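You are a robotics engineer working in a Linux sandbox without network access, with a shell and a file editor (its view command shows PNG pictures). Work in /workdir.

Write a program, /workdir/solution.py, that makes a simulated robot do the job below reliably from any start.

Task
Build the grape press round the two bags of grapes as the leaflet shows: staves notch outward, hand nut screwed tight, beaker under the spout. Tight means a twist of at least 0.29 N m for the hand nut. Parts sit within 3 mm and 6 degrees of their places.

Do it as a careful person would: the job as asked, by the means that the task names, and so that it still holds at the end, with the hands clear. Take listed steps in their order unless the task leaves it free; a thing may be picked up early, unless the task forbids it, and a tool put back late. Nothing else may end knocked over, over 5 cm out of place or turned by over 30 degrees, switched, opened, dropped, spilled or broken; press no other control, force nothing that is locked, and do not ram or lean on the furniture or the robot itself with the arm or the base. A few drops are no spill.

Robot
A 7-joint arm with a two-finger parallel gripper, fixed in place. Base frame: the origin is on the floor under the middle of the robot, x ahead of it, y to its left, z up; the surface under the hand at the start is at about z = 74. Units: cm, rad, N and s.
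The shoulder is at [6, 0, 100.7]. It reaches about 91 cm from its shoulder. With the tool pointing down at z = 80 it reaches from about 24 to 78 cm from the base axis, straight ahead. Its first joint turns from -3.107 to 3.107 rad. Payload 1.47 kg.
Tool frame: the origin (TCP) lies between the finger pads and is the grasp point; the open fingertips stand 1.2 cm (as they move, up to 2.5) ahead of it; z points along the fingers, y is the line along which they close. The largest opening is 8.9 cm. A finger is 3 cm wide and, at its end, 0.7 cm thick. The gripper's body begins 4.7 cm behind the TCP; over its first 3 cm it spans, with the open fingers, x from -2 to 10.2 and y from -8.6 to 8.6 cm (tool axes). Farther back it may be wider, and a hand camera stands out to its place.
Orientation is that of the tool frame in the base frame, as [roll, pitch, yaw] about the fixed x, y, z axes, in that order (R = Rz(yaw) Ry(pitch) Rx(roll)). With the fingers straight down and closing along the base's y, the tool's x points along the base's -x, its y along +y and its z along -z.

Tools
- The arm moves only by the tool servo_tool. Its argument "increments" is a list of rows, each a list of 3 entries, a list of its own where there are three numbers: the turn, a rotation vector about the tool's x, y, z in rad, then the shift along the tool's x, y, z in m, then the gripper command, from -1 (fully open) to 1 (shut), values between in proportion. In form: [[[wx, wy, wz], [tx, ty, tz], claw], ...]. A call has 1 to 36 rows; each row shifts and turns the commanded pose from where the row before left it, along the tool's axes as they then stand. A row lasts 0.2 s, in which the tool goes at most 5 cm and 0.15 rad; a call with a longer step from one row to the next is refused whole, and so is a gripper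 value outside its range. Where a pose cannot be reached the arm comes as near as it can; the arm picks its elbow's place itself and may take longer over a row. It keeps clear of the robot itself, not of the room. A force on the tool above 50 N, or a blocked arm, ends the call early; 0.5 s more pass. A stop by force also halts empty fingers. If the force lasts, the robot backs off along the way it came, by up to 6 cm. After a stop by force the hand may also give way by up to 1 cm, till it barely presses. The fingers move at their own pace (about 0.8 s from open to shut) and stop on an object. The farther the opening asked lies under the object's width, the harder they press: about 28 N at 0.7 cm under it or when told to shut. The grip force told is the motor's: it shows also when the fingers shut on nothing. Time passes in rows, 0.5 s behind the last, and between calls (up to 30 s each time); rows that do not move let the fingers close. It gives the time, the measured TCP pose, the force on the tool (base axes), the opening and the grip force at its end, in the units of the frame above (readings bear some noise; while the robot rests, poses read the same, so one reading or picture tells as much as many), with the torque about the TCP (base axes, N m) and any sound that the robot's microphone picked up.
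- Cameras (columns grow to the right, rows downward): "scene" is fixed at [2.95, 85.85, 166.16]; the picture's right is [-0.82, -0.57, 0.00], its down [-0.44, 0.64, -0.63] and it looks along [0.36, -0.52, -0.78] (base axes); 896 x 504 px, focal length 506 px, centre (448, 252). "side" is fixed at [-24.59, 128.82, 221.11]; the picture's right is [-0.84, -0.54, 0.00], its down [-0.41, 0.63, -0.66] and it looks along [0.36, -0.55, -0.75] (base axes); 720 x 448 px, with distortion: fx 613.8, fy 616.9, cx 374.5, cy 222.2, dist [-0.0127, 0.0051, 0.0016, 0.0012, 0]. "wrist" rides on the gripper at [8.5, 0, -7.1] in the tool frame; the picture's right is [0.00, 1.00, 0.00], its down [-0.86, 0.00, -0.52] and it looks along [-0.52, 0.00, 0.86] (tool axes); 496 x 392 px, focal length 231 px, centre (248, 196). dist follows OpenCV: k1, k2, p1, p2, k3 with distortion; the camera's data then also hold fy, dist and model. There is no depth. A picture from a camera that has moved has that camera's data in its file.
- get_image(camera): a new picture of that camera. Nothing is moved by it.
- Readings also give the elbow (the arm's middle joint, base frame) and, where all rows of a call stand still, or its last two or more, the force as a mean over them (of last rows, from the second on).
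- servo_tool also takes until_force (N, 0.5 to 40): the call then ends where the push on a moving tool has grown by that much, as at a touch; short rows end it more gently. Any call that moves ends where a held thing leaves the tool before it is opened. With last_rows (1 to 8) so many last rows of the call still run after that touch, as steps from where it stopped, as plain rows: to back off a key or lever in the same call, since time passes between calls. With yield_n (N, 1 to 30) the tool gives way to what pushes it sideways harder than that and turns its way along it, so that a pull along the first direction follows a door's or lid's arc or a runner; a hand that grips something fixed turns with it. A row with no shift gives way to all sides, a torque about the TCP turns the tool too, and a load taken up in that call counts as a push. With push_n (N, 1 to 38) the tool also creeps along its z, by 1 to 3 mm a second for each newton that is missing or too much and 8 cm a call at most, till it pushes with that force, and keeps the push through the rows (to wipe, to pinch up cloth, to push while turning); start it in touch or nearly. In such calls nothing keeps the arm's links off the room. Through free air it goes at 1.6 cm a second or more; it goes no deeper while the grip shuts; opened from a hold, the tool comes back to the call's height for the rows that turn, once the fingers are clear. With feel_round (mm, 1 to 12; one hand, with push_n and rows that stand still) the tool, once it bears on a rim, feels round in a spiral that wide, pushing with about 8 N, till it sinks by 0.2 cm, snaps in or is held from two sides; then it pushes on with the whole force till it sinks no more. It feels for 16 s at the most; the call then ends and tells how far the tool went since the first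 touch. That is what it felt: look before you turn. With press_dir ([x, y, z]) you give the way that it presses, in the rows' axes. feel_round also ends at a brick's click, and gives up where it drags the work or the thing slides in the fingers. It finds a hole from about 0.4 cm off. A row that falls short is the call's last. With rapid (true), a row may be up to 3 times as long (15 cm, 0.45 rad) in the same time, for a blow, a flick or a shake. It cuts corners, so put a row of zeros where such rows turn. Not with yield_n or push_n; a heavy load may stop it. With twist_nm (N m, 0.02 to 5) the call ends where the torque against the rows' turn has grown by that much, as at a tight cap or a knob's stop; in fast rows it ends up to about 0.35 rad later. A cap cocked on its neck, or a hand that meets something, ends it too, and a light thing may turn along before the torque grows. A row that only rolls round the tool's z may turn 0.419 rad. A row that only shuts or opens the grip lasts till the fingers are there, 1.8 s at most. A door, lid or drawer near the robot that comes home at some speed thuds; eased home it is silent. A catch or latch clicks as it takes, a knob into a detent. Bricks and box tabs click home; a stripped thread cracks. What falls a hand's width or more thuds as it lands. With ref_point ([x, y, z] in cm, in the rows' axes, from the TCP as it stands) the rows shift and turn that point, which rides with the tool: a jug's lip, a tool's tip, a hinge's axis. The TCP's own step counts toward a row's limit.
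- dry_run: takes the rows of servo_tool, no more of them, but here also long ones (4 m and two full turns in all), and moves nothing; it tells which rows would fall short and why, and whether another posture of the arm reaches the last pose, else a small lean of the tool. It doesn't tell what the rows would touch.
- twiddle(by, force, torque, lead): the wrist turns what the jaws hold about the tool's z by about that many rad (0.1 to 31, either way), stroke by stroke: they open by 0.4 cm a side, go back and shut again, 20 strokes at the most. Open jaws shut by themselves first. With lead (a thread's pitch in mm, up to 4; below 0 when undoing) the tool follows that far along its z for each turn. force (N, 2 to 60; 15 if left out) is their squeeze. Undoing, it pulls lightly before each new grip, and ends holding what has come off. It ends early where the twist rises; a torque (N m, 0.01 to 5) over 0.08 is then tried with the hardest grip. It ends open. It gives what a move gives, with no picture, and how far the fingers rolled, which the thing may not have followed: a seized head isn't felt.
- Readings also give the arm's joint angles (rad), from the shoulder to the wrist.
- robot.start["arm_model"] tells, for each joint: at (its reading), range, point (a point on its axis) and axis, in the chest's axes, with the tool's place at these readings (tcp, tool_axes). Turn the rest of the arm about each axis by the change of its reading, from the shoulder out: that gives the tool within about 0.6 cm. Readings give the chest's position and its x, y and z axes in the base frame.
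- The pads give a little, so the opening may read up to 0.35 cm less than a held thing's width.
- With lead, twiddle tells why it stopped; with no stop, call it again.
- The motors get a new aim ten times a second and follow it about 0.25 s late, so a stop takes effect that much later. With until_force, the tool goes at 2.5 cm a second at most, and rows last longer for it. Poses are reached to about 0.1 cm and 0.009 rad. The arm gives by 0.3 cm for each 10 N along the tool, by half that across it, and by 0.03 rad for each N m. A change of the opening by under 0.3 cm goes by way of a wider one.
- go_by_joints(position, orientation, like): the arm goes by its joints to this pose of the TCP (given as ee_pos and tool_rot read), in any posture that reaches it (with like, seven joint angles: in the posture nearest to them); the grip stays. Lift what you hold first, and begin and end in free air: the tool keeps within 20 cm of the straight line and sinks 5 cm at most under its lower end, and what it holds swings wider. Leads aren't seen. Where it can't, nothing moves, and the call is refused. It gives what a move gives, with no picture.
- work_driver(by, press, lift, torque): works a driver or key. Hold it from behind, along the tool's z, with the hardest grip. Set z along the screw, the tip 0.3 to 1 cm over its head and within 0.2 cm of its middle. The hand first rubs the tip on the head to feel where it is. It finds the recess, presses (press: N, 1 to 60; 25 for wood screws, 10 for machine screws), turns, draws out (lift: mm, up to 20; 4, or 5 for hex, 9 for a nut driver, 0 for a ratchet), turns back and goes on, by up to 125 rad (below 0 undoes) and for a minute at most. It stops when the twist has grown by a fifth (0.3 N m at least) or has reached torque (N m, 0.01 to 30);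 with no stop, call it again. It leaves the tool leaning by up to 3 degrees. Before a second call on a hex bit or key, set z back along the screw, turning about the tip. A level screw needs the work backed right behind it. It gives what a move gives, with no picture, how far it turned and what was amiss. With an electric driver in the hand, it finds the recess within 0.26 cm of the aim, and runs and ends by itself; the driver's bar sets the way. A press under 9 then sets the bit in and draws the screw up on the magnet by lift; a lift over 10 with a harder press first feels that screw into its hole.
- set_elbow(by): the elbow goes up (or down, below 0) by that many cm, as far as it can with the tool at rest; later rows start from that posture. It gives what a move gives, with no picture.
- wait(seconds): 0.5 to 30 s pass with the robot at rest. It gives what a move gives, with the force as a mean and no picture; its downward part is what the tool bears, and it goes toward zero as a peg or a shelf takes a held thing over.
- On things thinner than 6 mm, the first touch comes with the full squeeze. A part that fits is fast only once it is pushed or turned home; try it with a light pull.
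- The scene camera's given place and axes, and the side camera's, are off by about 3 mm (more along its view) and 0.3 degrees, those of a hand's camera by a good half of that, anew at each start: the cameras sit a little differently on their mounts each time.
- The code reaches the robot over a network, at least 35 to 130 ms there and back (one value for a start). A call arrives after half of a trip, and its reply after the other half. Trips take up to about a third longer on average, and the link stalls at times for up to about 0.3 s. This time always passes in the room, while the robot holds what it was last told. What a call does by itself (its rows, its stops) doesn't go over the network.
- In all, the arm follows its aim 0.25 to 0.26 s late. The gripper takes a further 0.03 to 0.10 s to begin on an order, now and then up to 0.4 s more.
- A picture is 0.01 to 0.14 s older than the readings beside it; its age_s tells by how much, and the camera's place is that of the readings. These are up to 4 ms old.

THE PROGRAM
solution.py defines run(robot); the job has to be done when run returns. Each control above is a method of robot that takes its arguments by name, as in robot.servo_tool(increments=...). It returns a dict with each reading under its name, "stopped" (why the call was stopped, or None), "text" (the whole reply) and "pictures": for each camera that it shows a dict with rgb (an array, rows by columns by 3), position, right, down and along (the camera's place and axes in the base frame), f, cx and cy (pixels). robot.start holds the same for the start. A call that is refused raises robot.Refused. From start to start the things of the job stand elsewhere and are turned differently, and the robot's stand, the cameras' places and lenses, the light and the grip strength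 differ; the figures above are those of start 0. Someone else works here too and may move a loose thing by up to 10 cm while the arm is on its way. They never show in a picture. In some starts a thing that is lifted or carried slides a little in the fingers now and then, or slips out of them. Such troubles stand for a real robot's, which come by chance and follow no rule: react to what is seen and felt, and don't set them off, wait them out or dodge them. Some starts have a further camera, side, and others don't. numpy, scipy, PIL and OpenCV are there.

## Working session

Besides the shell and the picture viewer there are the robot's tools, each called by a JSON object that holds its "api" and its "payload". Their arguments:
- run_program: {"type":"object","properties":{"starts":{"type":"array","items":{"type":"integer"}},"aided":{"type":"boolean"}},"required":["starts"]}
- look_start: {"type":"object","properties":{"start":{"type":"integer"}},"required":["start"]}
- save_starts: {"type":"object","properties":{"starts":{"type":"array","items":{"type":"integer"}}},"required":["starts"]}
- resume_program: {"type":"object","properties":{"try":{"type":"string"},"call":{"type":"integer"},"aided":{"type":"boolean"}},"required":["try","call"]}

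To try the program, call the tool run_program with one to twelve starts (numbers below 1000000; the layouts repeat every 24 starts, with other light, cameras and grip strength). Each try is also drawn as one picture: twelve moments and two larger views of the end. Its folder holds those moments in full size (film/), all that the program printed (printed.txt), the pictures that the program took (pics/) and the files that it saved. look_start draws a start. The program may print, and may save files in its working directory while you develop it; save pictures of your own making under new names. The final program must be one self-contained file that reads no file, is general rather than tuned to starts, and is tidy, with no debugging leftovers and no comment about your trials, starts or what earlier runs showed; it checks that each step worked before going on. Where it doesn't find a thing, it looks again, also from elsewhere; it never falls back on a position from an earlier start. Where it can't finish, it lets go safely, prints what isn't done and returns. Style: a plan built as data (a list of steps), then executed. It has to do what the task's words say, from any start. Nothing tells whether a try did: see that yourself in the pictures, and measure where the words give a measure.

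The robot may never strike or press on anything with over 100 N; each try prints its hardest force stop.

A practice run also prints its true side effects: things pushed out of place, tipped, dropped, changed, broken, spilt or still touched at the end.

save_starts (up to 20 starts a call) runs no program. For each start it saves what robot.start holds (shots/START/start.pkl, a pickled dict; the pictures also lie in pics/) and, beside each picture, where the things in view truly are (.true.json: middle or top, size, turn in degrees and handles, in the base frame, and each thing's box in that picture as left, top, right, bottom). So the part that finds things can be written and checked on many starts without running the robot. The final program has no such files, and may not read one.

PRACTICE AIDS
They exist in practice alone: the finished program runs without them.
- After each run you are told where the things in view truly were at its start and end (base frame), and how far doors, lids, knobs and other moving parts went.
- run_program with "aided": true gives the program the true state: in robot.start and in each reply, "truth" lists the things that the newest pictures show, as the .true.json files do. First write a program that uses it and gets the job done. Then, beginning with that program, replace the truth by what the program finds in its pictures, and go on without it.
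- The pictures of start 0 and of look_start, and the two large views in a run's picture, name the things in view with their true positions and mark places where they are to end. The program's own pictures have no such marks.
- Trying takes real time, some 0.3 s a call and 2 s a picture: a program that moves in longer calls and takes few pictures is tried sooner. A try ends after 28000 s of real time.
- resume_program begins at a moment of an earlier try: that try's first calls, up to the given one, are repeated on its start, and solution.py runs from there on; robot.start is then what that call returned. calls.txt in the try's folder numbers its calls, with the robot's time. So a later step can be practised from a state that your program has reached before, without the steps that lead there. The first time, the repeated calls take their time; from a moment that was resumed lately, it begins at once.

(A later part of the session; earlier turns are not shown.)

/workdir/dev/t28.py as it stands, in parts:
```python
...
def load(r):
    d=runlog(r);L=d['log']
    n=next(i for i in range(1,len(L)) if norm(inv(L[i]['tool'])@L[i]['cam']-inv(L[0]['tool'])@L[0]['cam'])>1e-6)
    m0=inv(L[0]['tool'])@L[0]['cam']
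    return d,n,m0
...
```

{"api": "run_program", "payload": {"starts": [124,125,126,127,128,129,130,131,132,133,134,135]}}

```text
start 124: the program ran to its end; ended at 1349 s after 784 calls; force stops 0; side effects: none; picture: runs/034_start124/film.png
truly, at the start (base frame, cm): juice beaker middle [19.4, -46.0, 77.4], turned -78.0 degrees; bag of grapes middle [47.3, -65.0, 76.9], turned -16.0 degrees; half round plate middle [40.5, -43.3, 76.4], turned -55.0 degrees; press block middle [29.7, -29.7, 75.1], turned -141.0 degrees; bag of grapes middle [64.4, -41.3, 76.9], turned 51.0 degrees; half round plate middle [25.1, -54.7, 76.2], turned -60.0 degrees; press block middle [32.4, -47.1, 76.2], turned -6.0 degrees; basket stave middle [76.4, 7.1, 79.7], turned -138.0 degrees; basket stave middle [71.8, 3.0, 79.7], turned -138.0 degrees; basket stave middle [67.2, -1.2, 79.7], turned -138.0 degrees; basket stave middle [62.6, -5.3, 79.7], turned -138.0 degrees; basket stave middle [80.6, 2.5, 79.7], turned -138.0 degrees; basket stave middle [76.0, -1.6, 79.7], turned -138.0 degrees; basket stave middle [71.3, -5.8, 79.7], turned -138.0 degrees; basket stave middle [66.7, -9.9, 79.7], turned -138.0 degrees; basket hoop middle [92.0, -8.1, 75.8], turned -7.0 degrees
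truly, at the end (base frame, cm): juice beaker middle [51.6, -35.4, 77.5], turned -117.0 degrees; bag of grapes middle [57.7, -25.5, 84.1], turned 44.0 degrees; half round plate middle [61.6, -29.4, 88.3], turned -135.0 degrees; press block middle [58.4, -28.7, 90.7], turned -45.0 degrees; bag of grapes middle [61.6, -29.3, 84.1], turned -135.0 degrees; half round plate middle [57.8, -25.3, 88.3], turned 45.0 degrees; press block middle [61.0, -26.0, 90.7], turned 135.0 degrees; basket stave middle [59.6, -21.9, 85.8], turned 180.0 degrees; basket stave middle [65.0, -27.4, 85.8], turned 90.0 degrees; basket stave middle [59.6, -32.8, 85.8], turned 0.0 degrees; basket stave middle [54.2, -27.4, 85.8], turned -90.0 degrees; basket stave middle [63.4, -23.5, 85.8], turned 135.0 degrees; basket stave middle [63.5, -31.3, 85.8], turned 45.0 degrees; basket stave middle [55.8, -31.2, 85.8], turned -45.0 degrees; basket stave middle [55.7, -23.5, 85.8], turned -135.0 degrees; basket hoop middle [59.7, -27.4, 89.2], turned 45.0 degrees
stave 5: the part slipped out of the fingers
stave 5: the part slipped out of the fingers
The press is built and the hand nut is tight.

start 125: the program ran to its end; ended at 1197 s after 650 calls; force stops 0; side effects: none; picture: runs/034_start125/film.png
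truly, at the start (base frame, cm): juice beaker middle [40.3, 9.5, 77.4], turned -71.0 degrees; bag of grapes middle [67.8, -2.2, 76.9], turned 17.0 degrees; half round plate middle [53.9, 7.0, 76.4], turned -90.0 degrees; press block middle [59.8, -3.8, 76.2], turned 95.0 degrees; bag of grapes middle [53.2, -15.2, 76.9], turned 19.0 degrees; half round plate middle [53.9, -5.4, 76.4], turned -90.0 degrees; press block middle [66.6, -10.3, 75.1], turned -110.0 degrees; basket stave middle [36.7, 67.1, 79.7], turned -83.0 degrees; basket stave middle [37.5, 61.0, 79.7], turned -83.0 degrees; basket stave middle [38.2, 54.8, 79.7], turned -83.0 degrees; basket stave middle [38.9, 48.7, 79.7], turned -83.0 degrees; basket stave middle [42.9, 67.9, 79.7], turned -83.0 degrees; basket stave middle [43.6, 61.7, 79.7], turned -83.0 degrees; basket stave middle [44.3, 55.5, 79.7], turned -83.0 degrees; basket stave middle [45.1, 49.4, 79.7], turned -83.0 degrees; basket hoop middle [54.5, 68.4, 75.9], turned 119.0 degrees
truly, at the end (base frame, cm): juice beaker middle [51.5, 21.5, 77.5], turned -161.0 degrees; bag of grapes middle [54.2, 32.9, 84.1], turned -92.0 degrees; half round plate middle [54.2, 32.7, 88.3], turned -90.0 degrees; press block middle [51.5, 31.1, 90.7], turned -180.0 degrees; bag of grapes middle [48.8, 32.8, 84.1], turned 91.0 degrees; half round plate middle [48.7, 32.8, 88.3], turned 91.0 degrees; press block middle [51.5, 34.7, 90.7], turned 0.0 degrees; basket stave middle [47.6, 36.7, 85.8], turned -135.0 degrees; basket stave middle [55.3, 36.7, 85.8], turned 135.0 degrees; basket stave middle [55.3, 29.0, 85.8], turned 45.0 degrees; basket stave middle [47.6, 29.0, 85.8], turned -45.0 degrees; basket stave middle [51.5, 38.3, 85.8], turned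 180.0 degrees; basket stave middle [56.9, 32.8, 85.8], turned 90.0 degrees; basket stave middle [51.5, 27.4, 85.8], turned 0.0 degrees; basket stave middle [46.0, 32.8, 85.8], turned -90.0 degrees; basket hoop middle [51.5, 32.8, 89.2], turned 90.0 degrees
The press is built and the hand nut is tight.

start 126: the program ran to its end; ended at 1109 s after 613 calls; force stops 0; side effects: none; picture: runs/034_start126/film.png
truly, at the start (base frame, cm): juice beaker middle [10.8, -33.8, 76.8], turned -15.0 degrees; bag of grapes middle [38.3, -60.0, 76.9], turned 94.0 degrees; half round plate middle [28.3, -22.3, 75.3], turned -54.0 degrees; press block middle [19.9, -49.4, 76.2], turned -163.0 degrees; bag of grapes middle [49.2, -42.4, 76.9], turned -122.0 degrees; half round plate middle [14.8, -57.6, 75.8], turned 159.0 degrees; press block middle [6.4, -49.9, 75.1], turned 103.0 degrees; basket stave middle [64.5, 14.5, 79.7], turned -131.0 degrees; basket stave middle [60.4, 9.9, 79.7], turned -131.0 degrees; basket stave middle [56.3, 5.2, 79.7], turned -131.0 degrees; basket stave middle [52.3, 0.5, 79.7], turned -131.0 degrees; basket stave middle [69.2, 10.4, 79.7], turned -131.0 degrees; basket stave middle [65.1, 5.8, 79.7], turned -131.0 degrees; basket stave middle [61.0, 1.1, 79.7], turned -131.0 degrees; basket stave middle [56.9, -3.5, 79.7], turned -131.0 degrees; basket hoop middle [67.7, -8.5, 75.9], turned 33.0 degrees
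truly, at the end (base frame, cm): juice beaker middle [41.0, -31.9, 77.5], turned -94.0 degrees; bag of grapes middle [47.2, -21.9, 84.1], turned 46.0 degrees; half round plate middle [51.0, -25.9, 88.3], turned -135.0 degrees; press block middle [47.9, -25.1, 90.7], turned -45.0 degrees; bag of grapes middle [50.9, -25.8, 84.1], turned -136.0 degrees; half round plate middle [47.1, -22.0, 88.3], turned 45.0 degrees; press block middle [50.2, -22.6, 90.7], turned -45.0 degrees; basket stave middle [49.0, -18.4, 85.8], turned 180.0 degrees; basket stave middle [54.4, -23.9, 85.8], turned 90.0 degrees; basket stave middle [49.0, -29.3, 85.8], turned 0.0 degrees; basket stave middle [43.5, -23.8, 85.8], turned -90.0 degrees; basket stave middle [52.8, -20.0, 85.8], turned 135.0 degrees; basket stave middle [52.8, -27.7, 85.8], turned 45.0 degrees; basket stave middle [45.2, -27.7, 85.8], turned -45.0 degrees; basket stave middle [45.1, -20.0, 85.8], turned -135.0 degrees; basket hoop middle [49.0, -23.8, 89.2], turned 45.0 degrees
The press is built and the hand nut is tight.

start 127: the program ran to its end; ended at 1508 s after 873 calls; force stops 0; side effects: none; picture: runs/034_start127/film.png
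truly, at the start (base frame, cm): juice beaker middle [23.6, -58.4, 76.8], turned -91.0 degrees; bag of grapes middle [36.8, -33.4, 78.0], turned 31.0 degrees; half round plate middle [55.0, -43.5, 75.3], turned 30.0 degrees; press block middle [30.8, -64.6, 75.1], turned -32.0 degrees; bag of grapes middle [38.1, -43.9, 78.0], turned -141.0 degrees; half round plate middle [11.3, -50.5, 75.3], turned -179.0 degrees; press block middle [38.4, -59.1, 76.2], turned 65.0 degrees; basket stave middle [71.7, 9.7, 79.7], turned -136.0 degrees; basket stave middle [67.3, 5.4, 79.7], turned -136.0 degrees; basket stave middle [62.8, 1.1, 79.7], turned -136.0 degrees; basket stave middle [58.3, -3.2, 79.7], turned -136.0 degrees; basket stave middle [76.0, 5.2, 79.7], turned -136.0 degrees; basket stave middle [71.6, 0.9, 79.7], turned -136.0 degrees; basket stave middle [67.1, -3.4, 79.7], turned -136.0 degrees; basket stave middle [62.6, -7.7, 79.7], turned -136.0 degrees; basket hoop middle [74.4, -16.2, 75.9], turned 143.0 degrees
truly, at the end (base frame, cm): juice beaker middle [47.9, -32.0, 77.5], turned -94.0 degrees; bag of grapes middle [58.0, -25.7, 84.1], turned -134.0 degrees; half round plate middle [58.0, -25.8, 88.3], turned -134.0 degrees; press block middle [57.4, -22.5, 90.7], turned 135.0 degrees; bag of grapes middle [54.2, -22.0, 84.1], turned 45.0 degrees; half round plate middle [54.0, -21.9, 88.3], turned 46.0 degrees; press block middle [54.8, -25.1, 90.7], turned 135.0 degrees; basket stave middle [56.1, -18.4, 85.8], turned -180.0 degrees; basket stave middle [61.5, -23.8, 85.8], turned 90.0 degrees; basket stave middle [56.1, -29.3, 85.8], turned 0.0 degrees; basket stave middle [50.6, -23.8, 85.8], turned -90.0 degrees; basket stave middle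 [59.9, -20.0, 85.8], turned 135.0 degrees; basket stave middle [59.9, -27.7, 85.8], turned 45.0 degrees; basket stave middle [52.2, -27.7, 85.8], turned -45.0 degrees; basket stave middle [52.2, -20.0, 85.8], turned -135.0 degrees; basket hoop middle [56.1, -23.9, 89.2], turned -135.0 degrees
bag 1: the bag is not where it was
disc: the disc has moved
disc: the disc is not where it was
hand nut: the part slipped out of the fingers
hand nut: the part slipped out of the fingers
hand nut: the part slipped out of the fingers
The press is built and the hand nut is tight.

start 128: the program ran to its end; ended at 1232 s after 672 calls; force stops 0; side effects: none; picture: runs/034_start128/film.png
truly, at the start (base frame, cm): juice beaker middle [37.4, -23.5, 76.3], turned 125.0 degrees; bag of grapes middle [65.7, 11.4, 76.9], turned 102.0 degrees; half round plate middle [53.9, 2.0, 76.4], turned -90.0 degrees; press block middle [66.6, -11.6, 75.1], turned 92.0 degrees; bag of grapes middle [55.4, -21.1, 76.9], turned 170.0 degrees; half round plate middle [47.2, 1.8, 76.4], turned -93.0 degrees; press block middle [37.3, 14.1, 75.1], turned -167.0 degrees; basket stave middle [37.8, 64.4, 79.7], turned -87.0 degrees; basket stave middle [38.1, 58.2, 79.7], turned -87.0 degrees; basket stave middle [38.5, 52.0, 79.7], turned -87.0 degrees; basket stave middle [38.9, 45.8, 79.7], turned -87.0 degrees; basket stave middle [43.9, 64.7, 79.7], turned -87.0 degrees; basket stave middle [44.3, 58.6, 79.7], turned -87.0 degrees; basket stave middle [44.7, 52.4, 79.7], turned -87.0 degrees; basket stave middle [45.1, 46.2, 79.7], turned -87.0 degrees; basket hoop middle [62.2, 59.9, 75.9], turned -74.0 degrees
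truly, at the end (base frame, cm): juice beaker middle [51.5, 16.3, 77.5], turned 98.0 degrees; bag of grapes middle [54.2, 27.8, 84.1], turned -92.0 degrees; half round plate middle [54.3, 28.0, 88.3], turned -90.0 degrees; press block middle [51.5, 29.6, 90.7], turned 180.0 degrees; bag of grapes middle [48.9, 27.9, 84.1], turned 91.0 degrees; half round plate middle [48.7, 27.9, 88.3], turned 90.0 degrees; press block middle [51.6, 26.1, 90.7], turned -180.0 degrees; basket stave middle [47.6, 31.7, 85.8], turned -135.0 degrees; basket stave middle [55.3, 31.7, 85.8], turned 135.0 degrees; basket stave middle [55.3, 24.0, 85.8], turned 45.0 degrees; basket stave middle [47.6, 24.0, 85.8], turned -45.0 degrees; basket stave middle [51.5, 33.3, 85.8], turned -180.0 degrees; basket stave middle [56.9, 27.8, 85.8], turned 90.0 degrees; basket stave middle [51.5, 22.4, 85.8], turned 0.0 degrees; basket stave middle [46.0, 27.8, 85.8], turned -90.0 degrees; basket hoop middle [51.5, 27.9, 89.2], turned -90.0 degrees
The press is built and the hand nut is tight.

start 129: the program ran to its end; ended at 1196 s after 644 calls; force stops 0; side effects: none; picture: runs/034_start129/film.png
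truly, at the start (base frame, cm): juice beaker middle [33.9, -36.1, 77.4], turned 0.0 degrees; bag of grapes middle [45.1, -27.9, 76.7], turned -39.0 degrees; half round plate middle [25.3, -20.9, 76.4], turned -128.0 degrees; press block middle [26.0, -10.6, 75.1], turned -161.0 degrees; bag of grapes middle [40.3, -49.4, 76.9], turned 136.0 degrees; half round plate middle [22.2, -40.6, 76.4], turned 0.0 degrees; press block middle [44.7, -39.8, 76.0], turned 141.0 degrees; basket stave middle [70.1, 24.1, 79.7], turned -141.0 degrees; basket stave middle [65.3, 20.2, 79.7], turned -141.0 degrees; basket stave middle [60.5, 16.3, 79.7], turned -141.0 degrees; basket stave middle [55.7, 12.4, 79.7], turned -141.0 degrees; basket stave middle [74.0, 19.3, 79.7], turned -141.0 degrees; basket stave middle [69.2, 15.4, 79.7], turned -141.0 degrees; basket stave middle [64.4, 11.5, 79.7], turned -141.0 degrees; basket stave middle [59.6, 7.6, 79.7], turned -141.0 degrees; basket hoop middle [71.1, -2.2, 75.9], turned 37.0 degrees
truly, at the end (base frame, cm): juice beaker middle [44.4, -21.2, 77.5], turned -65.0 degrees; bag of grapes middle [54.5, -15.1, 84.1], turned -137.0 degrees; half round plate middle [54.5, -15.2, 88.3], turned -135.0 degrees; press block middle [51.3, -14.5, 90.7], turned -44.0 degrees; bag of grapes middle [50.7, -11.3, 84.1], turned 46.0 degrees; half round plate middle [50.7, -11.3, 88.3], turned 45.0 degrees; press block middle [53.8, -11.9, 90.7], turned 135.0 degrees; basket stave middle [52.6, -7.8, 85.8], turned 180.0 degrees; basket stave middle [58.0, -13.2, 85.8], turned 90.0 degrees; basket stave middle [52.5, -18.7, 85.8], turned 0.0 degrees; basket stave middle [47.1, -13.2, 85.8], turned -90.0 degrees; basket stave middle [56.4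, -9.4, 85.8], turned 135.0 degrees; basket stave middle [56.4, -17.1, 85.8], turned 45.0 degrees; basket stave middle [48.7, -17.1, 85.8], turned -45.0 degrees; basket stave middle [48.7, -9.4, 85.8], turned -135.0 degrees; basket hoop middle [52.6, -13.2, 89.2], turned 45.0 degrees
The press is built and the hand nut is tight.

start 130: the program ran to its end; ended at 1298 s after 772 calls; force stops 0; side effects: none; picture: runs/034_start130/film.png
truly, at the start (base frame, cm): juice beaker middle [31.9, -26.6, 76.3], turned -46.0 degrees; bag of grapes middle [18.6, -58.7, 76.9], turned -30.0 degrees; half round plate middle [42.9, -65.4, 75.3], turned 63.0 degrees; press block middle [46.4, -38.9, 75.1], turned -41.0 degrees; bag of grapes middle [60.1, -45.7, 76.9], turned 45.0 degrees; half round plate middle [21.0, -45.8, 76.4], turned -113.0 degrees; press block middle [27.1, -53.7, 76.2], turned -135.0 degrees; basket stave middle [74.4, 8.0, 79.7], turned -129.0 degrees; basket stave middle [70.5, 3.2, 79.7], turned -129.0 degrees; basket stave middle [66.6, -1.7, 79.7], turned -129.0 degrees; basket stave middle [62.8, -6.5, 79.7], turned -129.0 degrees; basket stave middle [79.2, 4.1, 79.7], turned -129.0 degrees; basket stave middle [75.4, -0.7, 79.7], turned -129.0 degrees; basket stave middle [71.5, -5.5, 79.7], turned -129.0 degrees; basket stave middle [67.6, -10.4, 79.7], turned -129.0 degrees; basket hoop middle [91.1, -2.4, 75.9], turned 58.0 degrees
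truly, at the end (base frame, cm): juice beaker middle [51.5, -35.5, 77.5], turned -129.0 degrees; bag of grapes middle [57.6, -25.5, 84.1], turned 48.0 degrees; half round plate middle [61.6, -29.3, 88.3], turned -135.0 degrees; press block middle [58.4, -28.5, 90.7], turned 135.0 degrees; bag of grapes middle [61.5, -29.3, 84.1], turned -138.0 degrees; half round plate middle [57.7, -25.5, 88.3], turned 45.0 degrees; press block middle [60.8, -26.1, 90.7], turned -45.0 degrees; basket stave middle [59.6, -21.9, 85.8], turned 180.0 degrees; basket stave middle [65.1, -27.4, 85.8], turned 90.0 degrees; basket stave middle [59.6, -32.8, 85.8], turned 0.0 degrees; basket stave middle [54.2, -27.3, 85.8], turned -90.0 degrees; basket stave middle [63.5, -23.5, 85.8], turned 135.0 degrees; basket stave middle [63.5, -31.2, 85.8], turned 45.0 degrees; basket stave middle [55.8, -31.2, 85.8], turned -45.0 degrees; basket stave middle [55.7, -23.5, 85.8], turned -135.0 degrees; basket hoop middle [59.6, -27.4, 89.2], turned 45.0 degrees
half plate 1: the part slipped out of the fingers
The press is built and the hand nut is tight.

start 131: the program ran to its end; ended at 1104 s after 630 calls; force stops 0; side effects: none; picture: runs/034_start131/film.png
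truly, at the start (base frame, cm): juice beaker middle [62.7, 7.4, 76.9], turned 23.0 degrees; bag of grapes middle [32.5, 23.4, 76.9], turned 24.0 degrees; half round plate middle [77.8, 25.2, 75.3], turned -47.0 degrees; press block middle [23.9, 30.3, 75.1], turned -20.0 degrees; bag of grapes middle [60.5, 32.7, 78.0], turned 154.0 degrees; half round plate middle [59.8, 17.4, 76.4], turned -126.0 degrees; press block middle [71.9, 31.1, 75.7], turned -153.0 degrees; basket stave middle [-1.1, 59.0, 79.7], turned -34.0 degrees; basket stave middle [4.0, 55.5, 79.7], turned -34.0 degrees; basket stave middle [9.1, 52.0, 79.7], turned -34.0 degrees; basket stave middle [14.3, 48.6, 79.7], turned -34.0 degrees; basket stave middle [2.3, 64.1, 79.7], turned -34.0 degrees; basket stave middle [7.5, 60.6, 79.7], turned -34.0 degrees; basket stave middle [12.6, 57.2, 79.7], turned -34.0 degrees; basket stave middle [17.7, 53.7, 79.7], turned -34.0 degrees; basket hoop middle [22.8, 66.3, 75.9], turned -29.0 degrees
truly, at the end (base frame, cm): juice beaker middle [42.5, 37.5, 77.5], turned 37.0 degrees; bag of grapes middle [36.3, 47.5, 84.1], turned -42.0 degrees; half round plate middle [32.6, 43.3, 88.3], turned 135.0 degrees; press block middle [35.8, 44.2, 90.7], turned 45.0 degrees; bag of grapes middle [32.7, 43.5, 84.1], turned 135.0 degrees; half round plate middle [36.4, 47.4, 88.3], turned -44.0 degrees; press block middle [33.1, 46.6, 90.7], turned -135.0 degrees; basket stave middle [29.0, 45.5, 85.8], turned -90.0 degrees; basket stave middle [34.5, 50.9, 85.8], turned 180.0 degrees; basket stave middle [39.9, 45.5, 85.8], turned 90.0 degrees; basket stave middle [34.4, 40.0, 85.8], turned 0.0 degrees; basket stave middle [30.6, 49.3, 85.8], turned -135.0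 degrees; basket stave middle [38.3, 49.3, 85.8], turned 135.0 degrees; basket stave middle [38.3, 41.6, 85.8], turned 46.0 degrees; basket stave middle [30.6, 41.6, 85.8], turned -45.0 degrees; basket hoop middle [34.4, 45.5, 89.2], turned 136.0 degrees
The press is built and the hand nut is tight.

start 132: the program ran to its end; ended at 1207 s after 677 calls; force stops 0; side effects: none; picture: runs/034_start132/film.png
truly, at the start (base frame, cm): juice beaker middle [26.8, -16.4, 76.3], turned -46.0 degrees; bag of grapes middle [59.6, -19.5, 78.0], turned 53.0 degrees; half round plate middle [51.6, 4.0, 76.4], turned 171.0 degrees; press block middle [63.5, -6.8, 75.1], turned 83.0 degrees; bag of grapes middle [33.7, -28.2, 76.9], turned 144.0 degrees; half round plate middle [49.8, -14.6, 76.4], turned -88.0 degrees; press block middle [40.2, -18.0, 76.2], turned -106.0 degrees; basket stave middle [34.5, 62.8, 79.7], turned -106.0 degrees; basket stave middle [32.7, 56.9, 79.7], turned -106.0 degrees; basket stave middle [30.9, 51.0, 79.7], turned -106.0 degrees; basket stave middle [29.2, 45.0, 79.7], turned -106.0 degrees; basket stave middle [40.4, 61.1, 79.7], turned -106.0 degrees; basket stave middle [38.6, 55.1, 79.7], turned -106.0 degrees; basket stave middle [36.9, 49.2, 79.7], turned -106.0 degrees; basket stave middle [35.1, 43.3, 79.7], turned -106.0 degrees; basket hoop middle [56.4, 55.6, 75.9], turned -61.0 degrees
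truly, at the end (base frame, cm): juice beaker middle [46.6, 11.5, 77.5], turned -86.0 degrees; bag of grapes middle [49.2, 22.8, 84.1], turned -89.0 degrees; half round plate middle [49.4, 22.9, 88.3], turned -90.0 degrees; press block middle [46.5, 21.1, 90.7], turned 180.0 degrees; bag of grapes middle [43.8, 22.8, 84.1], turned 88.0 degrees; half round plate middle [43.8, 22.9, 88.3], turned 90.0 degrees; press block middle [46.4, 24.7, 90.7], turned 0.0 degrees; basket stave middle [42.6, 26.7, 85.8], turned -135.0 degrees; basket stave middle [50.3, 26.7, 85.8], turned 135.0 degrees; basket stave middle [50.3, 19.0, 85.8], turned 45.0 degrees; basket stave middle [42.6, 19.0, 85.8], turned -45.0 degrees; basket stave middle [46.5, 28.3, 85.8], turned 180.0 degrees; basket stave middle [52.0, 22.8, 85.8], turned 90.0 degrees; basket stave middle [46.5, 17.4, 85.8], turned 0.0 degrees; basket stave middle [41.0, 22.8, 85.8], turned -90.0 degrees; basket hoop middle [46.5, 22.9, 89.2], turned -90.0 degrees
solution.py:751: RuntimeWarning: divide by zero encountered in divide
  u, v = (ends[:, k] / ends[:, 2] * view.focal + float(view.centre[k] + 0.5) for k in (0, 1))
hand nut: the part slipped out of the fingers
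The press is built and the hand nut is tight.

start 133: the program ran to its end; ended at 1090 s after 612 calls; force stops 0; side effects: none; picture: runs/034_start133/film.png
truly, at the start (base frame, cm): juice beaker middle [37.4, -24.2, 76.9], turned 94.0 degrees; bag of grapes middle [59.4, -6.9, 78.0], turned 94.0 degrees; half round plate middle [32.5, 5.2, 75.9], turned -111.0 degrees; press block middle [43.9, 0.5, 76.2], turned 65.0 degrees; bag of grapes middle [37.5, -12.9, 78.0], turned 56.0 degrees; half round plate middle [69.6, -6.1, 75.3], turned -22.0 degrees; press block middle [63.0, 7.7, 75.7], turned 86.0 degrees; basket stave middle [39.5, 63.8, 79.7], turned -103.0 degrees; basket stave middle [38.1, 57.7, 79.7], turned -103.0 degrees; basket stave middle [36.8, 51.7, 79.7], turned -103.0 degrees; basket stave middle [35.4, 45.6, 79.7], turned -103.0 degrees; basket stave middle [45.6, 62.4, 79.7], turned -103.0 degrees; basket stave middle [44.2, 56.3, 79.7], turned -103.0 degrees; basket stave middle [42.8, 50.3, 79.7], turned -103.0 degrees; basket stave middle [41.4, 44.2, 79.7], turned -103.0 degrees; basket hoop middle [55.4, 47.5, 75.9], turned -121.0 degrees
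truly, at the end (base frame, cm): juice beaker middle [51.4, 11.4, 77.5], turned 105.0 degrees; bag of grapes middle [54.2, 22.9, 84.1], turned -91.0 degrees; half round plate middle [54.5, 22.9, 88.3], turned -90.0 degrees; press block middle [51.5, 24.7, 90.7], turned -180.0 degrees; bag of grapes middle [48.9, 23.0, 84.1], turned 91.0 degrees; half round plate middle [48.7, 22.8, 88.3], turned 89.0 degrees; press block middle [51.5, 21.1, 90.7], turned 180.0 degrees; basket stave middle [47.6, 26.7, 85.8], turned -135.0 degrees; basket stave middle [55.4, 26.7, 85.8], turned 135.0 degrees; basket stave middle [55.4, 19.0, 85.8], turned 45.0 degrees; basket stave middle [47.7, 19.0, 85.8], turned -45.0 degrees; basket stave middle [51.5, 28.3, 85.8], turned -180.0 degrees; basket stave middle [57.0, 22.8, 85.8], turned 90.0 degrees; basket stave middle [51.5, 17.4, 85.8], turned 0.0 degrees; basket stave middle [46.1, 22.8, 85.8], turned -90.0 degrees; basket hoop middle [51.5, 22.8, 89.2], turned -90.0 degrees
The press is built and the hand nut is tight.

start 134: the program ran to its end; ended at 1206 s after 706 calls; force stops 0; side effects: none; picture: runs/034_start134/film.png
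truly, at the start (base frame, cm): juice beaker middle [48.6, -4.2, 77.4], turned -84.0 degrees; bag of grapes middle [34.7, -8.5, 78.0], turned 3.0 degrees; half round plate middle [52.7, -16.7, 75.3], turned -43.0 degrees; press block middle [41.8, 11.9, 76.2], turned -114.0 degrees; bag of grapes middle [57.9, 1.5, 78.0], turned 131.0 degrees; half round plate middle [69.4, -2.0, 75.3], turned -70.0 degrees; press block middle [63.6, 20.8, 75.1], turned 87.0 degrees; basket stave middle [38.1, 67.8, 79.7], turned -88.0 degrees; basket stave middle [38.3, 61.6, 79.7], turned -88.0 degrees; basket stave middle [38.4, 55.4, 79.7], turned -88.0 degrees; basket stave middle [38.6, 49.2, 79.7], turned -88.0 degrees; basket stave middle [44.3, 67.9, 79.7], turned -88.0 degrees; basket stave middle [44.5, 61.7, 79.7], turned -88.0 degrees; basket stave middle [44.6, 55.5, 79.7], turned -88.0 degrees; basket stave middle [44.8, 49.4, 79.7], turned -88.0 degrees; basket hoop middle [64.6, 61.7, 75.9], turned 27.0 degrees
truly, at the end (base frame, cm): juice beaker middle [51.6, 21.4, 77.5], turned -149.0 degrees; bag of grapes middle [48.8, 32.8, 84.1], turned 91.0 degrees; half round plate middle [48.8, 32.9, 88.3], turned 90.0 degrees; press block middle [51.5, 34.8, 90.7], turned 0.0 degrees; bag of grapes middle [54.3, 32.8, 84.1], turned -89.0 degrees; half round plate middle [54.3, 32.9, 88.3], turned -90.0 degrees; press block middle [51.5, 31.2, 90.7], turned 180.0 degrees; basket stave middle [47.6, 36.7, 85.8], turned -135.0 degrees; basket stave middle [55.3, 36.7, 85.8], turned 135.0 degrees; basket stave middle [55.4, 29.0, 85.8], turned 45.0 degrees; basket stave middle [47.6, 29.0, 85.8], turned -45.0 degrees; basket stave middle [51.5, 38.3, 85.8], turned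 -180.0 degrees; basket stave middle [57.0, 32.8, 85.8], turned 90.0 degrees; basket stave middle [51.5, 27.4, 85.8], turned 0.0 degrees; basket stave middle [46.1, 32.8, 85.8], turned -90.0 degrees; basket hoop middle [51.5, 32.8, 89.2], turned 90.0 degrees
washer: the washer has moved
washer: the washer is not where it was
The press is built and the hand nut is tight.

start 135: the program ran to its end; ended at 1183 s after 643 calls; force stops 0; side effects: none; picture: runs/034_start135/film.png
truly, at the start (base frame, cm): juice beaker middle [27.8, -24.0, 76.3], turned -54.0 degrees; bag of grapes middle [58.7, -40.1, 76.9], turned -122.0 degrees; half round plate middle [36.0, -47.3, 76.4], turned -135.0 degrees; press block middle [41.9, -14.9, 75.1], turned -11.0 degrees; bag of grapes middle [38.0, -54.6, 78.0], turned 62.0 degrees; half round plate middle [22.1, -50.5, 76.4], turned 42.0 degrees; press block middle [13.3, -58.0, 75.1], turned 73.0 degrees; basket stave middle [68.7, 6.8, 79.7], turned -138.0 degrees; basket stave middle [64.1, 2.6, 79.7], turned -138.0 degrees; basket stave middle [59.4, -1.5, 79.7], turned -138.0 degrees; basket stave middle [54.8, -5.6, 79.7], turned -138.0 degrees; basket stave middle [72.8, 2.1, 79.7], turned -138.0 degrees; basket stave middle [68.2, -2.0, 79.7], turned -138.0 degrees; basket stave middle [63.6, -6.1, 79.7], turned -138.0 degrees; basket stave middle [59.0, -10.3, 79.7], turned -138.0 degrees; basket hoop middle [79.8, -8.8, 75.9], turned 23.0 degrees
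truly, at the end (base frame, cm): juice beaker middle [44.5, -35.4, 77.5], turned -125.0 degrees; bag of grapes middle [54.4, -29.4, 84.1], turned -135.0 degrees; half round plate middle [54.4, -29.4, 88.3], turned -135.0 degrees; press block middle [51.4, -28.7, 90.7], turned 135.0 degrees; bag of grapes middle [50.6, -25.5, 84.1], turned 44.0 degrees; half round plate middle [50.5, -25.4, 88.3], turned 45.0 degrees; press block middle [53.8, -26.1, 90.7], turned 135.0 degrees; basket stave middle [52.5, -21.9, 85.8], turned 180.0 degrees; basket stave middle [58.0, -27.4, 85.8], turned 90.0 degrees; basket stave middle [52.5, -32.8, 85.8], turned 0.0 degrees; basket stave middle [47.1, -27.4, 85.8], turned -90.0 degrees; basket stave middle [56.4, -23.5, 85.8], turned 135.0 degrees; basket stave middle [56.4, -31.2, 85.8], turned 45.0 degrees; basket stave middle [48.7, -31.3, 85.8], turned -45.0 degrees; basket stave middle [48.7, -23.5, 85.8], turned -135.0 degrees; basket hoop middle [52.5, -27.4, 89.2], turned 45.0 degrees
half plate 2: the part slipped out of the fingers
The press is built and the hand nut is tight.
```

```bash
cd /workdir; cat > dev/ends034.txt <<'E'
124 K 51.6 -35.4 77.5 0; G 57.7 -25.5 84.1 44; P 61.6 -29.4 88.3 -135; B 58.4 -28.7 90.7 -45; G 61.6 -29.3 84.1 -135; P 57.8 -25.3 88.3 45; B 61.0 -26.0 90.7 135; S 59.6 -21.9 85.8 180; S 65.0 -27.4 85.8 90; S 59.6 -32.8 85.8 0; S 54.2 -27.4 85.8 -90; S 63.4 -23.5 85.8 135; S 63.5 -31.3 85.8 45; S 55.8 -31.2 85.8 -45; S 55.7 -23.5 85.8 -135; H 59.7 -27.4 89.2 45
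125 K 51.5 21.5 77.5 0; G 54.2 32.9 84.1 -92; P 54.2 32.7 88.3 -90; B 51.5 31.1 90.7 -180; G 48.8 32.8 84.1 91; P 48.7 32.8 88.3 91; B 51.5 34.7 90.7 0; S 47.6 36.7 85.8 -135; S 55.3 36.7 85.8 135; S 55.3 29.0 85.8 45; S 47.6 29.0 85.8 -45; S 51.5 38.3 85.8 180; S 56.9 32.8 85.8 90; S 51.5 27.4 85.8 0; S 46.0 32.8 85.8 -90; H 51.5 32.8 89.2 90
126 K 41.0 -31.9 77.5 0; G 47.2 -21.9 84.1 46; P 51.0 -25.9 88.3 -135; B 47.9 -25.1 90.7 -45; G 50.9 -25.8 84.1 -136; P 47.1 -22.0 88.3 45; B 50.2 -22.6 90.7 -45; S 49.0 -18.4 85.8 180; S 54.4 -23.9 85.8 90; S 49.0 -29.3 85.8 0; S 43.5 -23.8 85.8 -90; S 52.8 -20.0 85.8 135; S 52.8 -27.7 85.8 45; S 45.2 -27.7 85.8 -45; S 45.1 -20.0 85.8 -135; H 49.0 -23.8 89.2 45
127 K 47.9 -32.0 77.5 0; G 58.0 -25.7 84.1 -134; P 58.0 -25.8 88.3 -134; B 57.4 -22.5 90.7 135; G 54.2 -22.0 84.1 45; P 54.0 -21.9 88.3 46; B 54.8 -25.1 90.7 135; S 56.1 -18.4 85.8 -180; S 61.5 -23.8 85.8 90; S 56.1 -29.3 85.8 0; S 50.6 -23.8 85.8 -90; S 59.9 -20.0 85.8 135; S 59.9 -27.7 85.8 45; S 52.2 -27.7 85.8 -45; S 52.2 -20.0 85.8 -135; H 56.1 -23.9 89.2 -135
128 K 51.5 16.3 77.5 0; G 54.2 27.8 84.1 -92; P 54.3 28.0 88.3 -90; B 51.5 29.6 90.7 180; G 48.9 27.9 84.1 91; P 48.7 27.9 88.3 90; B 51.6 26.1 90.7 -180; S 47.6 31.7 85.8 -135; S 55.3 31.7 85.8 135; S 55.3 24.0 85.8 45; S 47.6 24.0 85.8 -45; S 51.5 33.3 85.8 -180; S 56.9 27.8 85.8 90; S 51.5 22.4 85.8 0; S 46.0 27.8 85.8 -90; H 51.5 27.9 89.2 -90
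129 K 44.4 -21.2 77.5 0; G 54.5 -15.1 84.1 -137; P 54.5 -15.2 88.3 -135; B 51.3 -14.5 90.7 -44; G 50.7 -11.3 84.1 46; P 50.7 -11.3 88.3 45; B 53.8 -11.9 90.7 135; S 52.6 -7.8 85.8 180; S 58.0 -13.2 85.8 90; S 52.5 -18.7 85.8 0; S 47.1 -13.2 85.8 -90; S 56.4 -9.4 85.8 135; S 56.4 -17.1 85.8 45; S 48.7 -17.1 85.8 -45; S 48.7 -9.4 85.8 -135; H 52.6 -13.2 89.2 45
130 K 51.5 -35.5 77.5 0; G 57.6 -25.5 84.1 48; P 61.6 -29.3 88.3 -135; B 58.4 -28.5 90.7 135; G 61.5 -29.3 84.1 -138; P 57.7 -25.5 88.3 45; B 60.8 -26.1 90.7 -45; S 59.6 -21.9 85.8 180; S 65.1 -27.4 85.8 90; S 59.6 -32.8 85.8 0; S 54.2 -27.3 85.8 -90; S 63.5 -23.5 85.8 135; S 63.5 -31.2 85.8 45; S 55.8 -31.2 85.8 -45; S 55.7 -23.5 85.8 -135; H 59.6 -27.4 89.2 45
131 K 42.5 37.5 77.5 0; G 36.3 47.5 84.1 -42; P 32.6 43.3 88.3 135; B 35.8 44.2 90.7 45; G 32.7 43.5 84.1 135; P 36.4 47.4 88.3 -44; B 33.1 46.6 90.7 -135; S 29.0 45.5 85.8 -90; S 34.5 50.9 85.8 180; S 39.9 45.5 85.8 90; S 34.4 40.0 85.8 0; S 30.6 49.3 85.8 -135; S 38.3 49.3 85.8 135; S 38.3 41.6 85.8 46; S 30.6 41.6 85.8 -45; H 34.4 45.5 89.2 136
132 K 46.6 11.5 77.5 0; G 49.2 22.8 84.1 -89; P 49.4 22.9 88.3 -90; B 46.5 21.1 90.7 180; G 43.8 22.8 84.1 88; P 43.8 22.9 88.3 90; B 46.4 24.7 90.7 0; S 42.6 26.7 85.8 -135; S 50.3 26.7 85.8 135; S 50.3 19.0 85.8 45; S 42.6 19.0 85.8 -45; S 46.5 28.3 85.8 180; S 52.0 22.8 85.8 90; S 46.5 17.4 85.8 0; S 41.0 22.8 85.8 -90; H 46.5 22.9 89.2 -90
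133 K 51.4 11.4 77.5 0; G 54.2 22.9 84.1 -91; P 54.5 22.9 88.3 -90; B 51.5 24.7 90.7 -180; G 48.9 23.0 84.1 91; P 48.7 22.8 88.3 89; B 51.5 21.1 90.7 180; S 47.6 26.7 85.8 -135; S 55.4 26.7 85.8 135; S 55.4 19.0 85.8 45; S 47.7 19.0 85.8 -45; S 51.5 28.3 85.8 -180; S 57.0 22.8 85.8 90; S 51.5 17.4 85.8 0; S 46.1 22.8 85.8 -90; H 51.5 22.8 89.2 -90
134 K 51.6 21.4 77.5 0; G 48.8 32.8 84.1 91; P 48.8 32.9 88.3 90; B 51.5 34.8 90.7 0; G 54.3 32.8 84.1 -89; P 54.3 32.9 88.3 -90; B 51.5 31.2 90.7 180; S 47.6 36.7 85.8 -135; S 55.3 36.7 85.8 135; S 55.4 29.0 85.8 45; S 47.6 29.0 85.8 -45; S 51.5 38.3 85.8 -180; S 57.0 32.8 85.8 90; S 51.5 27.4 85.8 0; S 46.1 32.8 85.8 -90; H 51.5 32.8 89.2 90
135 K 44.5 -35.4 77.5 0; G 54.4 -29.4 84.1 -135; P 54.4 -29.4 88.3 -135; B 51.4 -28.7 90.7 135; G 50.6 -25.5 84.1 44; P 50.5 -25.4 88.3 45; B 53.8 -26.1 90.7 135; S 52.5 -21.9 85.8 180; S 58.0 -27.4 85.8 90; S 52.5 -32.8 85.8 0; S 47.1 -27.4 85.8 -90; S 56.4 -23.5 85.8 135; S 56.4 -31.2 85.8 45; S 48.7 -31.3 85.8 -45; S 48.7 -23.5 85.8 -135; H 52.5 -27.4 89.2 45
E
cat > dev/ends.py <<'E'
import sys, numpy as np
R=dict(K=11.37,G=2.65,P=2.75,B=1.82,S=5.45,H=0)
for line in open(sys.argv[1]):
    s,rest=line.split(' ',1)
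    it=[(p.split()[0],np.array(p.split()[1:],float)) for p in rest.split(';')]
    c=np.mean([v[:2] for k,v in it if k=='S'],axis=0)
    worst={}
    for k,v in it:
        d=v[:2]-c
        a=np.round(np.degrees(np.arctan2(d[1],d[0]))/45)*45
        off=np.linalg.norm(d-R[k]*np.array([np.cos(np.radians(a)),np.sin(np.radians(a))]))*10
        if k=='S': ang=abs((v[3]-(a+90)+180)%360-180)
        elif k in 'GP': ang=abs((v[3]-(a-90)+180)%360-180)
        else: ang=abs((v[3]+22.5)%45-22.5)
        w=worst.get(k,(0,0)); worst[k]=(max(w[0],off),max(w[1],ang))
    print(s,' '.join(f'{k} {o:.1f}mm/{a:.0f}deg' for k,(o,a) in worst.items()))
E
python dev/ends.py dev/ends034.txt; for s in 124 125 126 127 128 129 130 131 132 133 134 135; do echo $s; grep -i twiddle runs/034_start$s/calls.txt | cut -c1-220 | tail -2; done; sed -n 735,770p solution.py
```

```text
124 K 0.4mm/0deg G 1.4mm/1deg P 1.9mm/0deg B 1.4mm/0deg S 0.8mm/0deg H 1.0mm/0deg
125 K 0.5mm/0deg G 1.1mm/2deg P 1.4mm/1deg B 0.9mm/0deg S 0.4mm/0deg H 0.5mm/0deg
126 K 0.7mm/0deg G 1.2mm/1deg P 1.3mm/0deg B 2.2mm/0deg S 0.8mm/0deg H 0.6mm/0deg
127 K 1.7mm/0deg G 0.6mm/1deg P 1.2mm/1deg B 0.7mm/0deg S 0.4mm/0deg H 0.7mm/0deg
128 K 1.7mm/0deg G 1.1mm/2deg P 1.8mm/0deg B 1.6mm/0deg S 0.4mm/0deg H 0.7mm/0deg
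129 K 1.3mm/0deg G 0.8mm/2deg P 0.9mm/0deg B 0.6mm/1deg S 0.5mm/0deg H 0.6mm/0deg
130 K 1.4mm/0deg G 1.5mm/3deg P 1.0mm/0deg B 1.5mm/0deg S 0.7mm/0deg H 0.6mm/0deg
131 K 0.8mm/0deg G 1.7mm/3deg P 2.4mm/1deg B 1.6mm/0deg S 0.5mm/1deg H 0.6mm/1deg
132 K 1.3mm/0deg G 0.8mm/2deg P 1.9mm/0deg B 0.9mm/0deg S 0.8mm/0deg H 0.7mm/0deg
133 K 1.4mm/0deg G 1.6mm/1deg P 2.3mm/1deg B 0.9mm/0deg S 0.7mm/0deg H 0.5mm/0deg
134 K 1.2mm/0deg G 1.5mm/1deg P 0.8mm/0deg B 1.8mm/0deg S 0.6mm/0deg H 0.4mm/0deg
135 K 0.1mm/0deg G 1.5mm/1deg P 1.1mm/0deg B 1.5mm/0deg S 0.7mm/0deg H 0.5mm/0deg
124
774 1306.3 s twiddle
775 1339.8 s twiddle
125
639 1152.9 s twiddle
640 1186.2 s twiddle
126
604 1063.8 s twiddle
605 1097.5 s twiddle
127
863 1464.5 s twiddle
864 1498.1 s twiddle
128
663 1188.6 s twiddle
664 1221.9 s twiddle
129
634 1153.0 s twiddle
635 1186.7 s twiddle
130
762 1255.7 s twiddle
763 1288.8 s twiddle
131
620 1061.1 s twiddle
621 1094.8 s twiddle
132
666 1163.6 s twiddle
667 1197.7 s twiddle
133
603 1048.0 s twiddle
604 1080.9 s twiddle
134
695 1161.3 s twiddle
696 1194.6 s twiddle
135
634 1139.0 s twiddle
635 1172.5 s twiddle
        seen = seen[np.searchsorted(run, (np.arange(48) + 0.5) / 48 * run[-1])]
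        table.append(np.vstack([shape.points[seen], shape.points[seen] + 0.2 * unit(shape.spans[seen])]))
    return np.float32(table).swapaxes(1, 2).copy()


def likeness(shape, poses, views, blur):
    """A quick score for many poses: how well edges within `blur` pixels match their sketches."""
    score, count = np.zeros(len(poses)), np.zeros(len(poses))
    middles = poses[:, :3, :3] @ shape.middle + poses[:, :3, 3]
    for view in views:
        shown = np.flatnonzero(view.shows(middles) & (norm(middles - view.eye, axis=1) < 0.26 * view.focal))
        for first in range(0, len(shown), 4000):
            some = shown[first:first + 4000]
            local = np.float32(inv(view.pose) @ poses[some])
            sight = np.einsum("ni,nij->nj", view.eye - middles[some], poses[some, :3, :3])
            ends = local[:, :3, :3] @ sketches(shape)[(sight @ SIGHTS.T).argmax(axis=1)] + local[:, :3, 3:]
            u, v = (ends[:, k] / ends[:, 2] * view.focal + float(view.centre[k] + 0.5) for k in (0, 1))
            slant = np.int32(np.arctan2(v[:, 48:] - v[:, :48], u[:, 48:] - u[:, :48]) * (8 / pi) + 8.5) & 7
            width, height = view.size.tolist()
            cells = np.int32(np.clip(v[:, :48], 0, height - 1)) * width + np.int32(np.clip(u[:, :48], 0, width - 1))
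            free = view.free.take(cells)
            score[some] += (view.edge_map(blur).take(cells + slant * view.free.size) * free).sum(axis=1) / 255
            count[some] += free.sum(axis=1)
    return score / (count + 12)


def scatter(spots, rests, yaws):
    """All poses made of a spot, a way to rest and a turn about the upright."""
    stances = np.array([turn(z=yaw) @ rest for rest in rests for yaw in yaws])
    poses = np.tile(stances, (len(spots), 1, 1))
    poses[:, :3, 3] += np.repeat(spots, len(stances), axis=0)
    return poses


def leaders(shape, poses, scores, count, spacing):
    """The best poses that differ from each other."""
```

```bash
cd /workdir; python - <<'E'
from PIL import Image, ImageDraw
import glob
im=Image.new('RGB',(496*4,300*3))
for i,s in enumerate(range(124,136)):
    fs=sorted(glob.glob(f'runs/034_start{s}/pics/*_wrist.png'))
    t=Image.open(fs[-1]).crop((0,0,496,300)); ImageDraw.Draw(t).text((4,4),str(s),fill='yellow')
    im.paste(t,(496*(i%4),300*(i//4)))
im.save('v/end034.png')
E
```

```text
(no output)
```

View /workdir/v/end034.png

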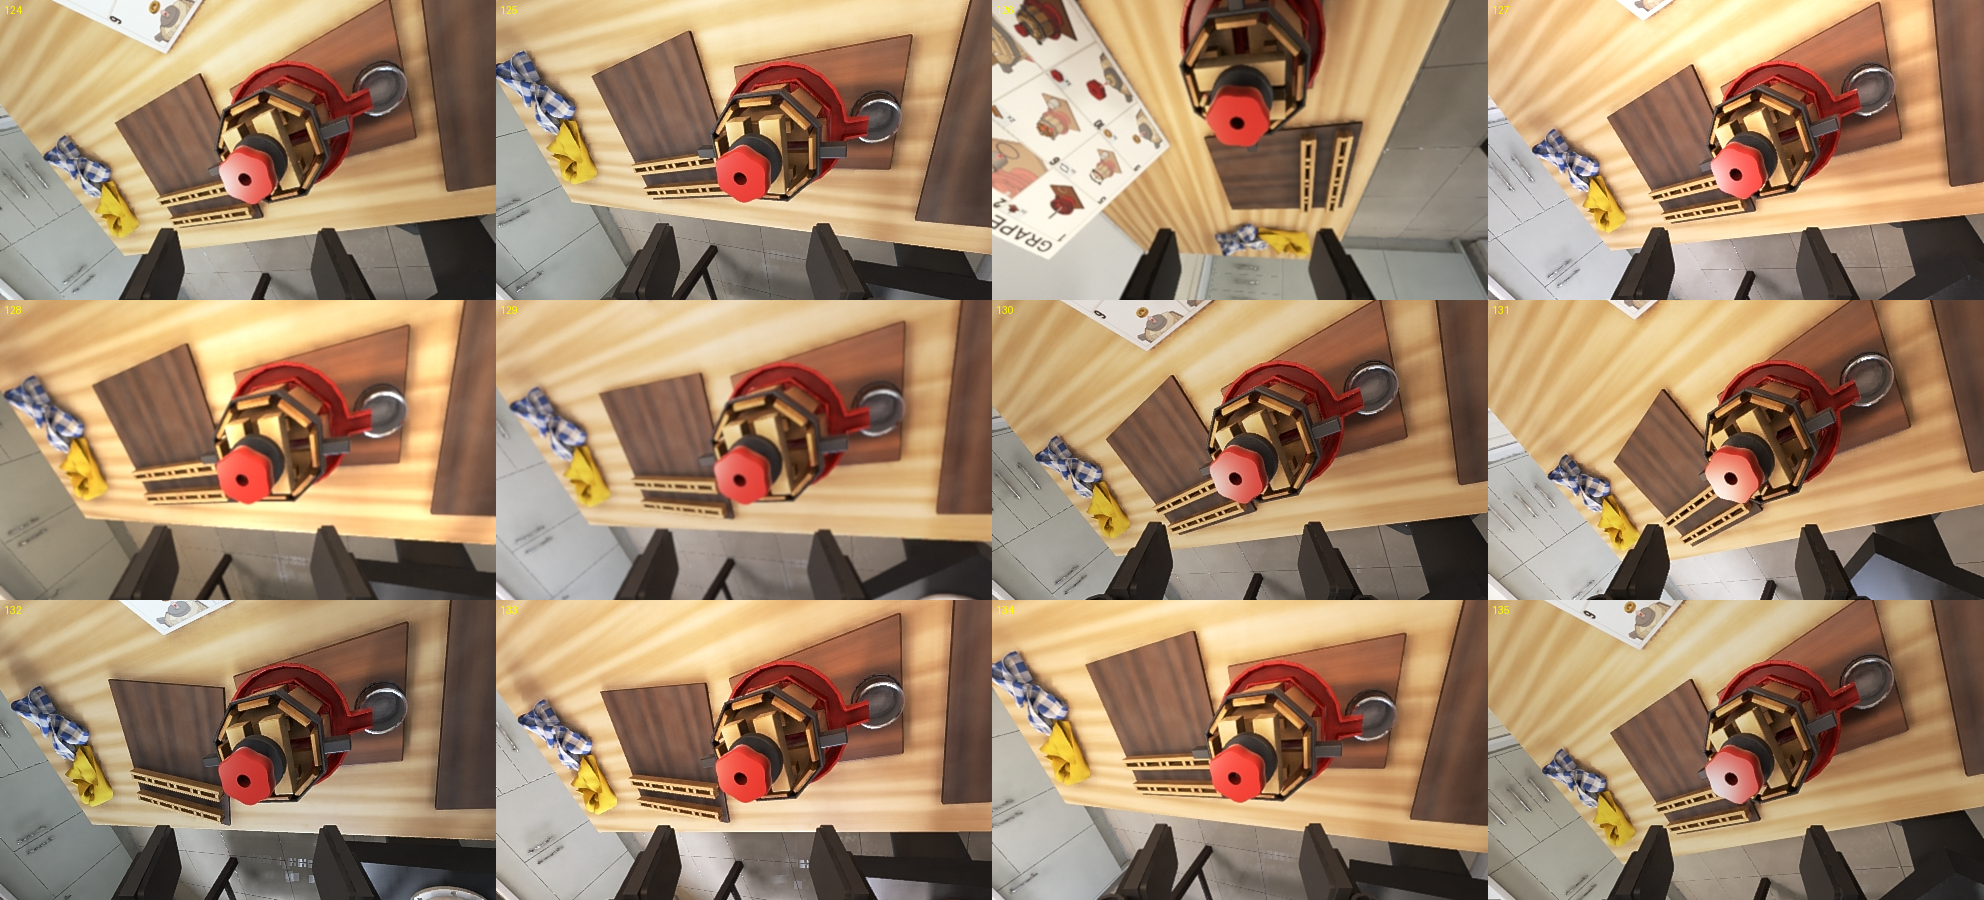

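```bash
cd /workdir; python - <<'E'
from PIL import Image, ImageDraw
import glob, json, numpy as np
spind={int(l.split()[0]):np.array(l.split(';')[-1].split()[1:3],float) for l in open('dev/ends034.txt')}
im=Image.new('RGB',(400*4,400*3))
for i,s in enumerate(range(124,136)):
    fs=sorted(glob.glob(f'runs/034_start{s}/pics/*_wrist.png'),key=lambda f:int(f.split('/')[-1].split('_')[0]))
    tgt=np.r_[spind[s],93.3]; cand=[]
    for f in fs[:-2]:
        j=json.load(open(f[:-4]+'.json'))
        d=tgt-np.array(j['position']); z=d@j['along']
        if z>0 and 19<np.linalg.norm(d)<29:
            u=j['cx']+j['f']*(d@j['right'])/z; v=j['cy']+j['f']*(d@j['down'])/z
            if 60<u<436 and 40<v<260:
                a=np.asarray(Image.open(f).convert('RGB')).astype(int)[int(v)-14:int(v)+14,int(u)-14:int(u)+14]
                red=((a[...,0]>150)&(a[...,1]<0.45*a[...,0])).mean()
                if red<0.1: cand.append((f,u,v))
    f,u,v=cand[-1]
    t=Image.open(f).crop((int(u)-100,int(v)-110,int(u)+100,int(v)+90)).resize((400,400),Image.LANCZOS)
    ImageDraw.Draw(t).text((4,4),f'{s} {f.split("/")[-1]} of {fs[-1].split("/")[-1]}',fill='blue')
    im.paste(t,(400*(i%4),400*(i//4)))
im.save('v/wash034.png')
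E
```

```text
(no output)
```

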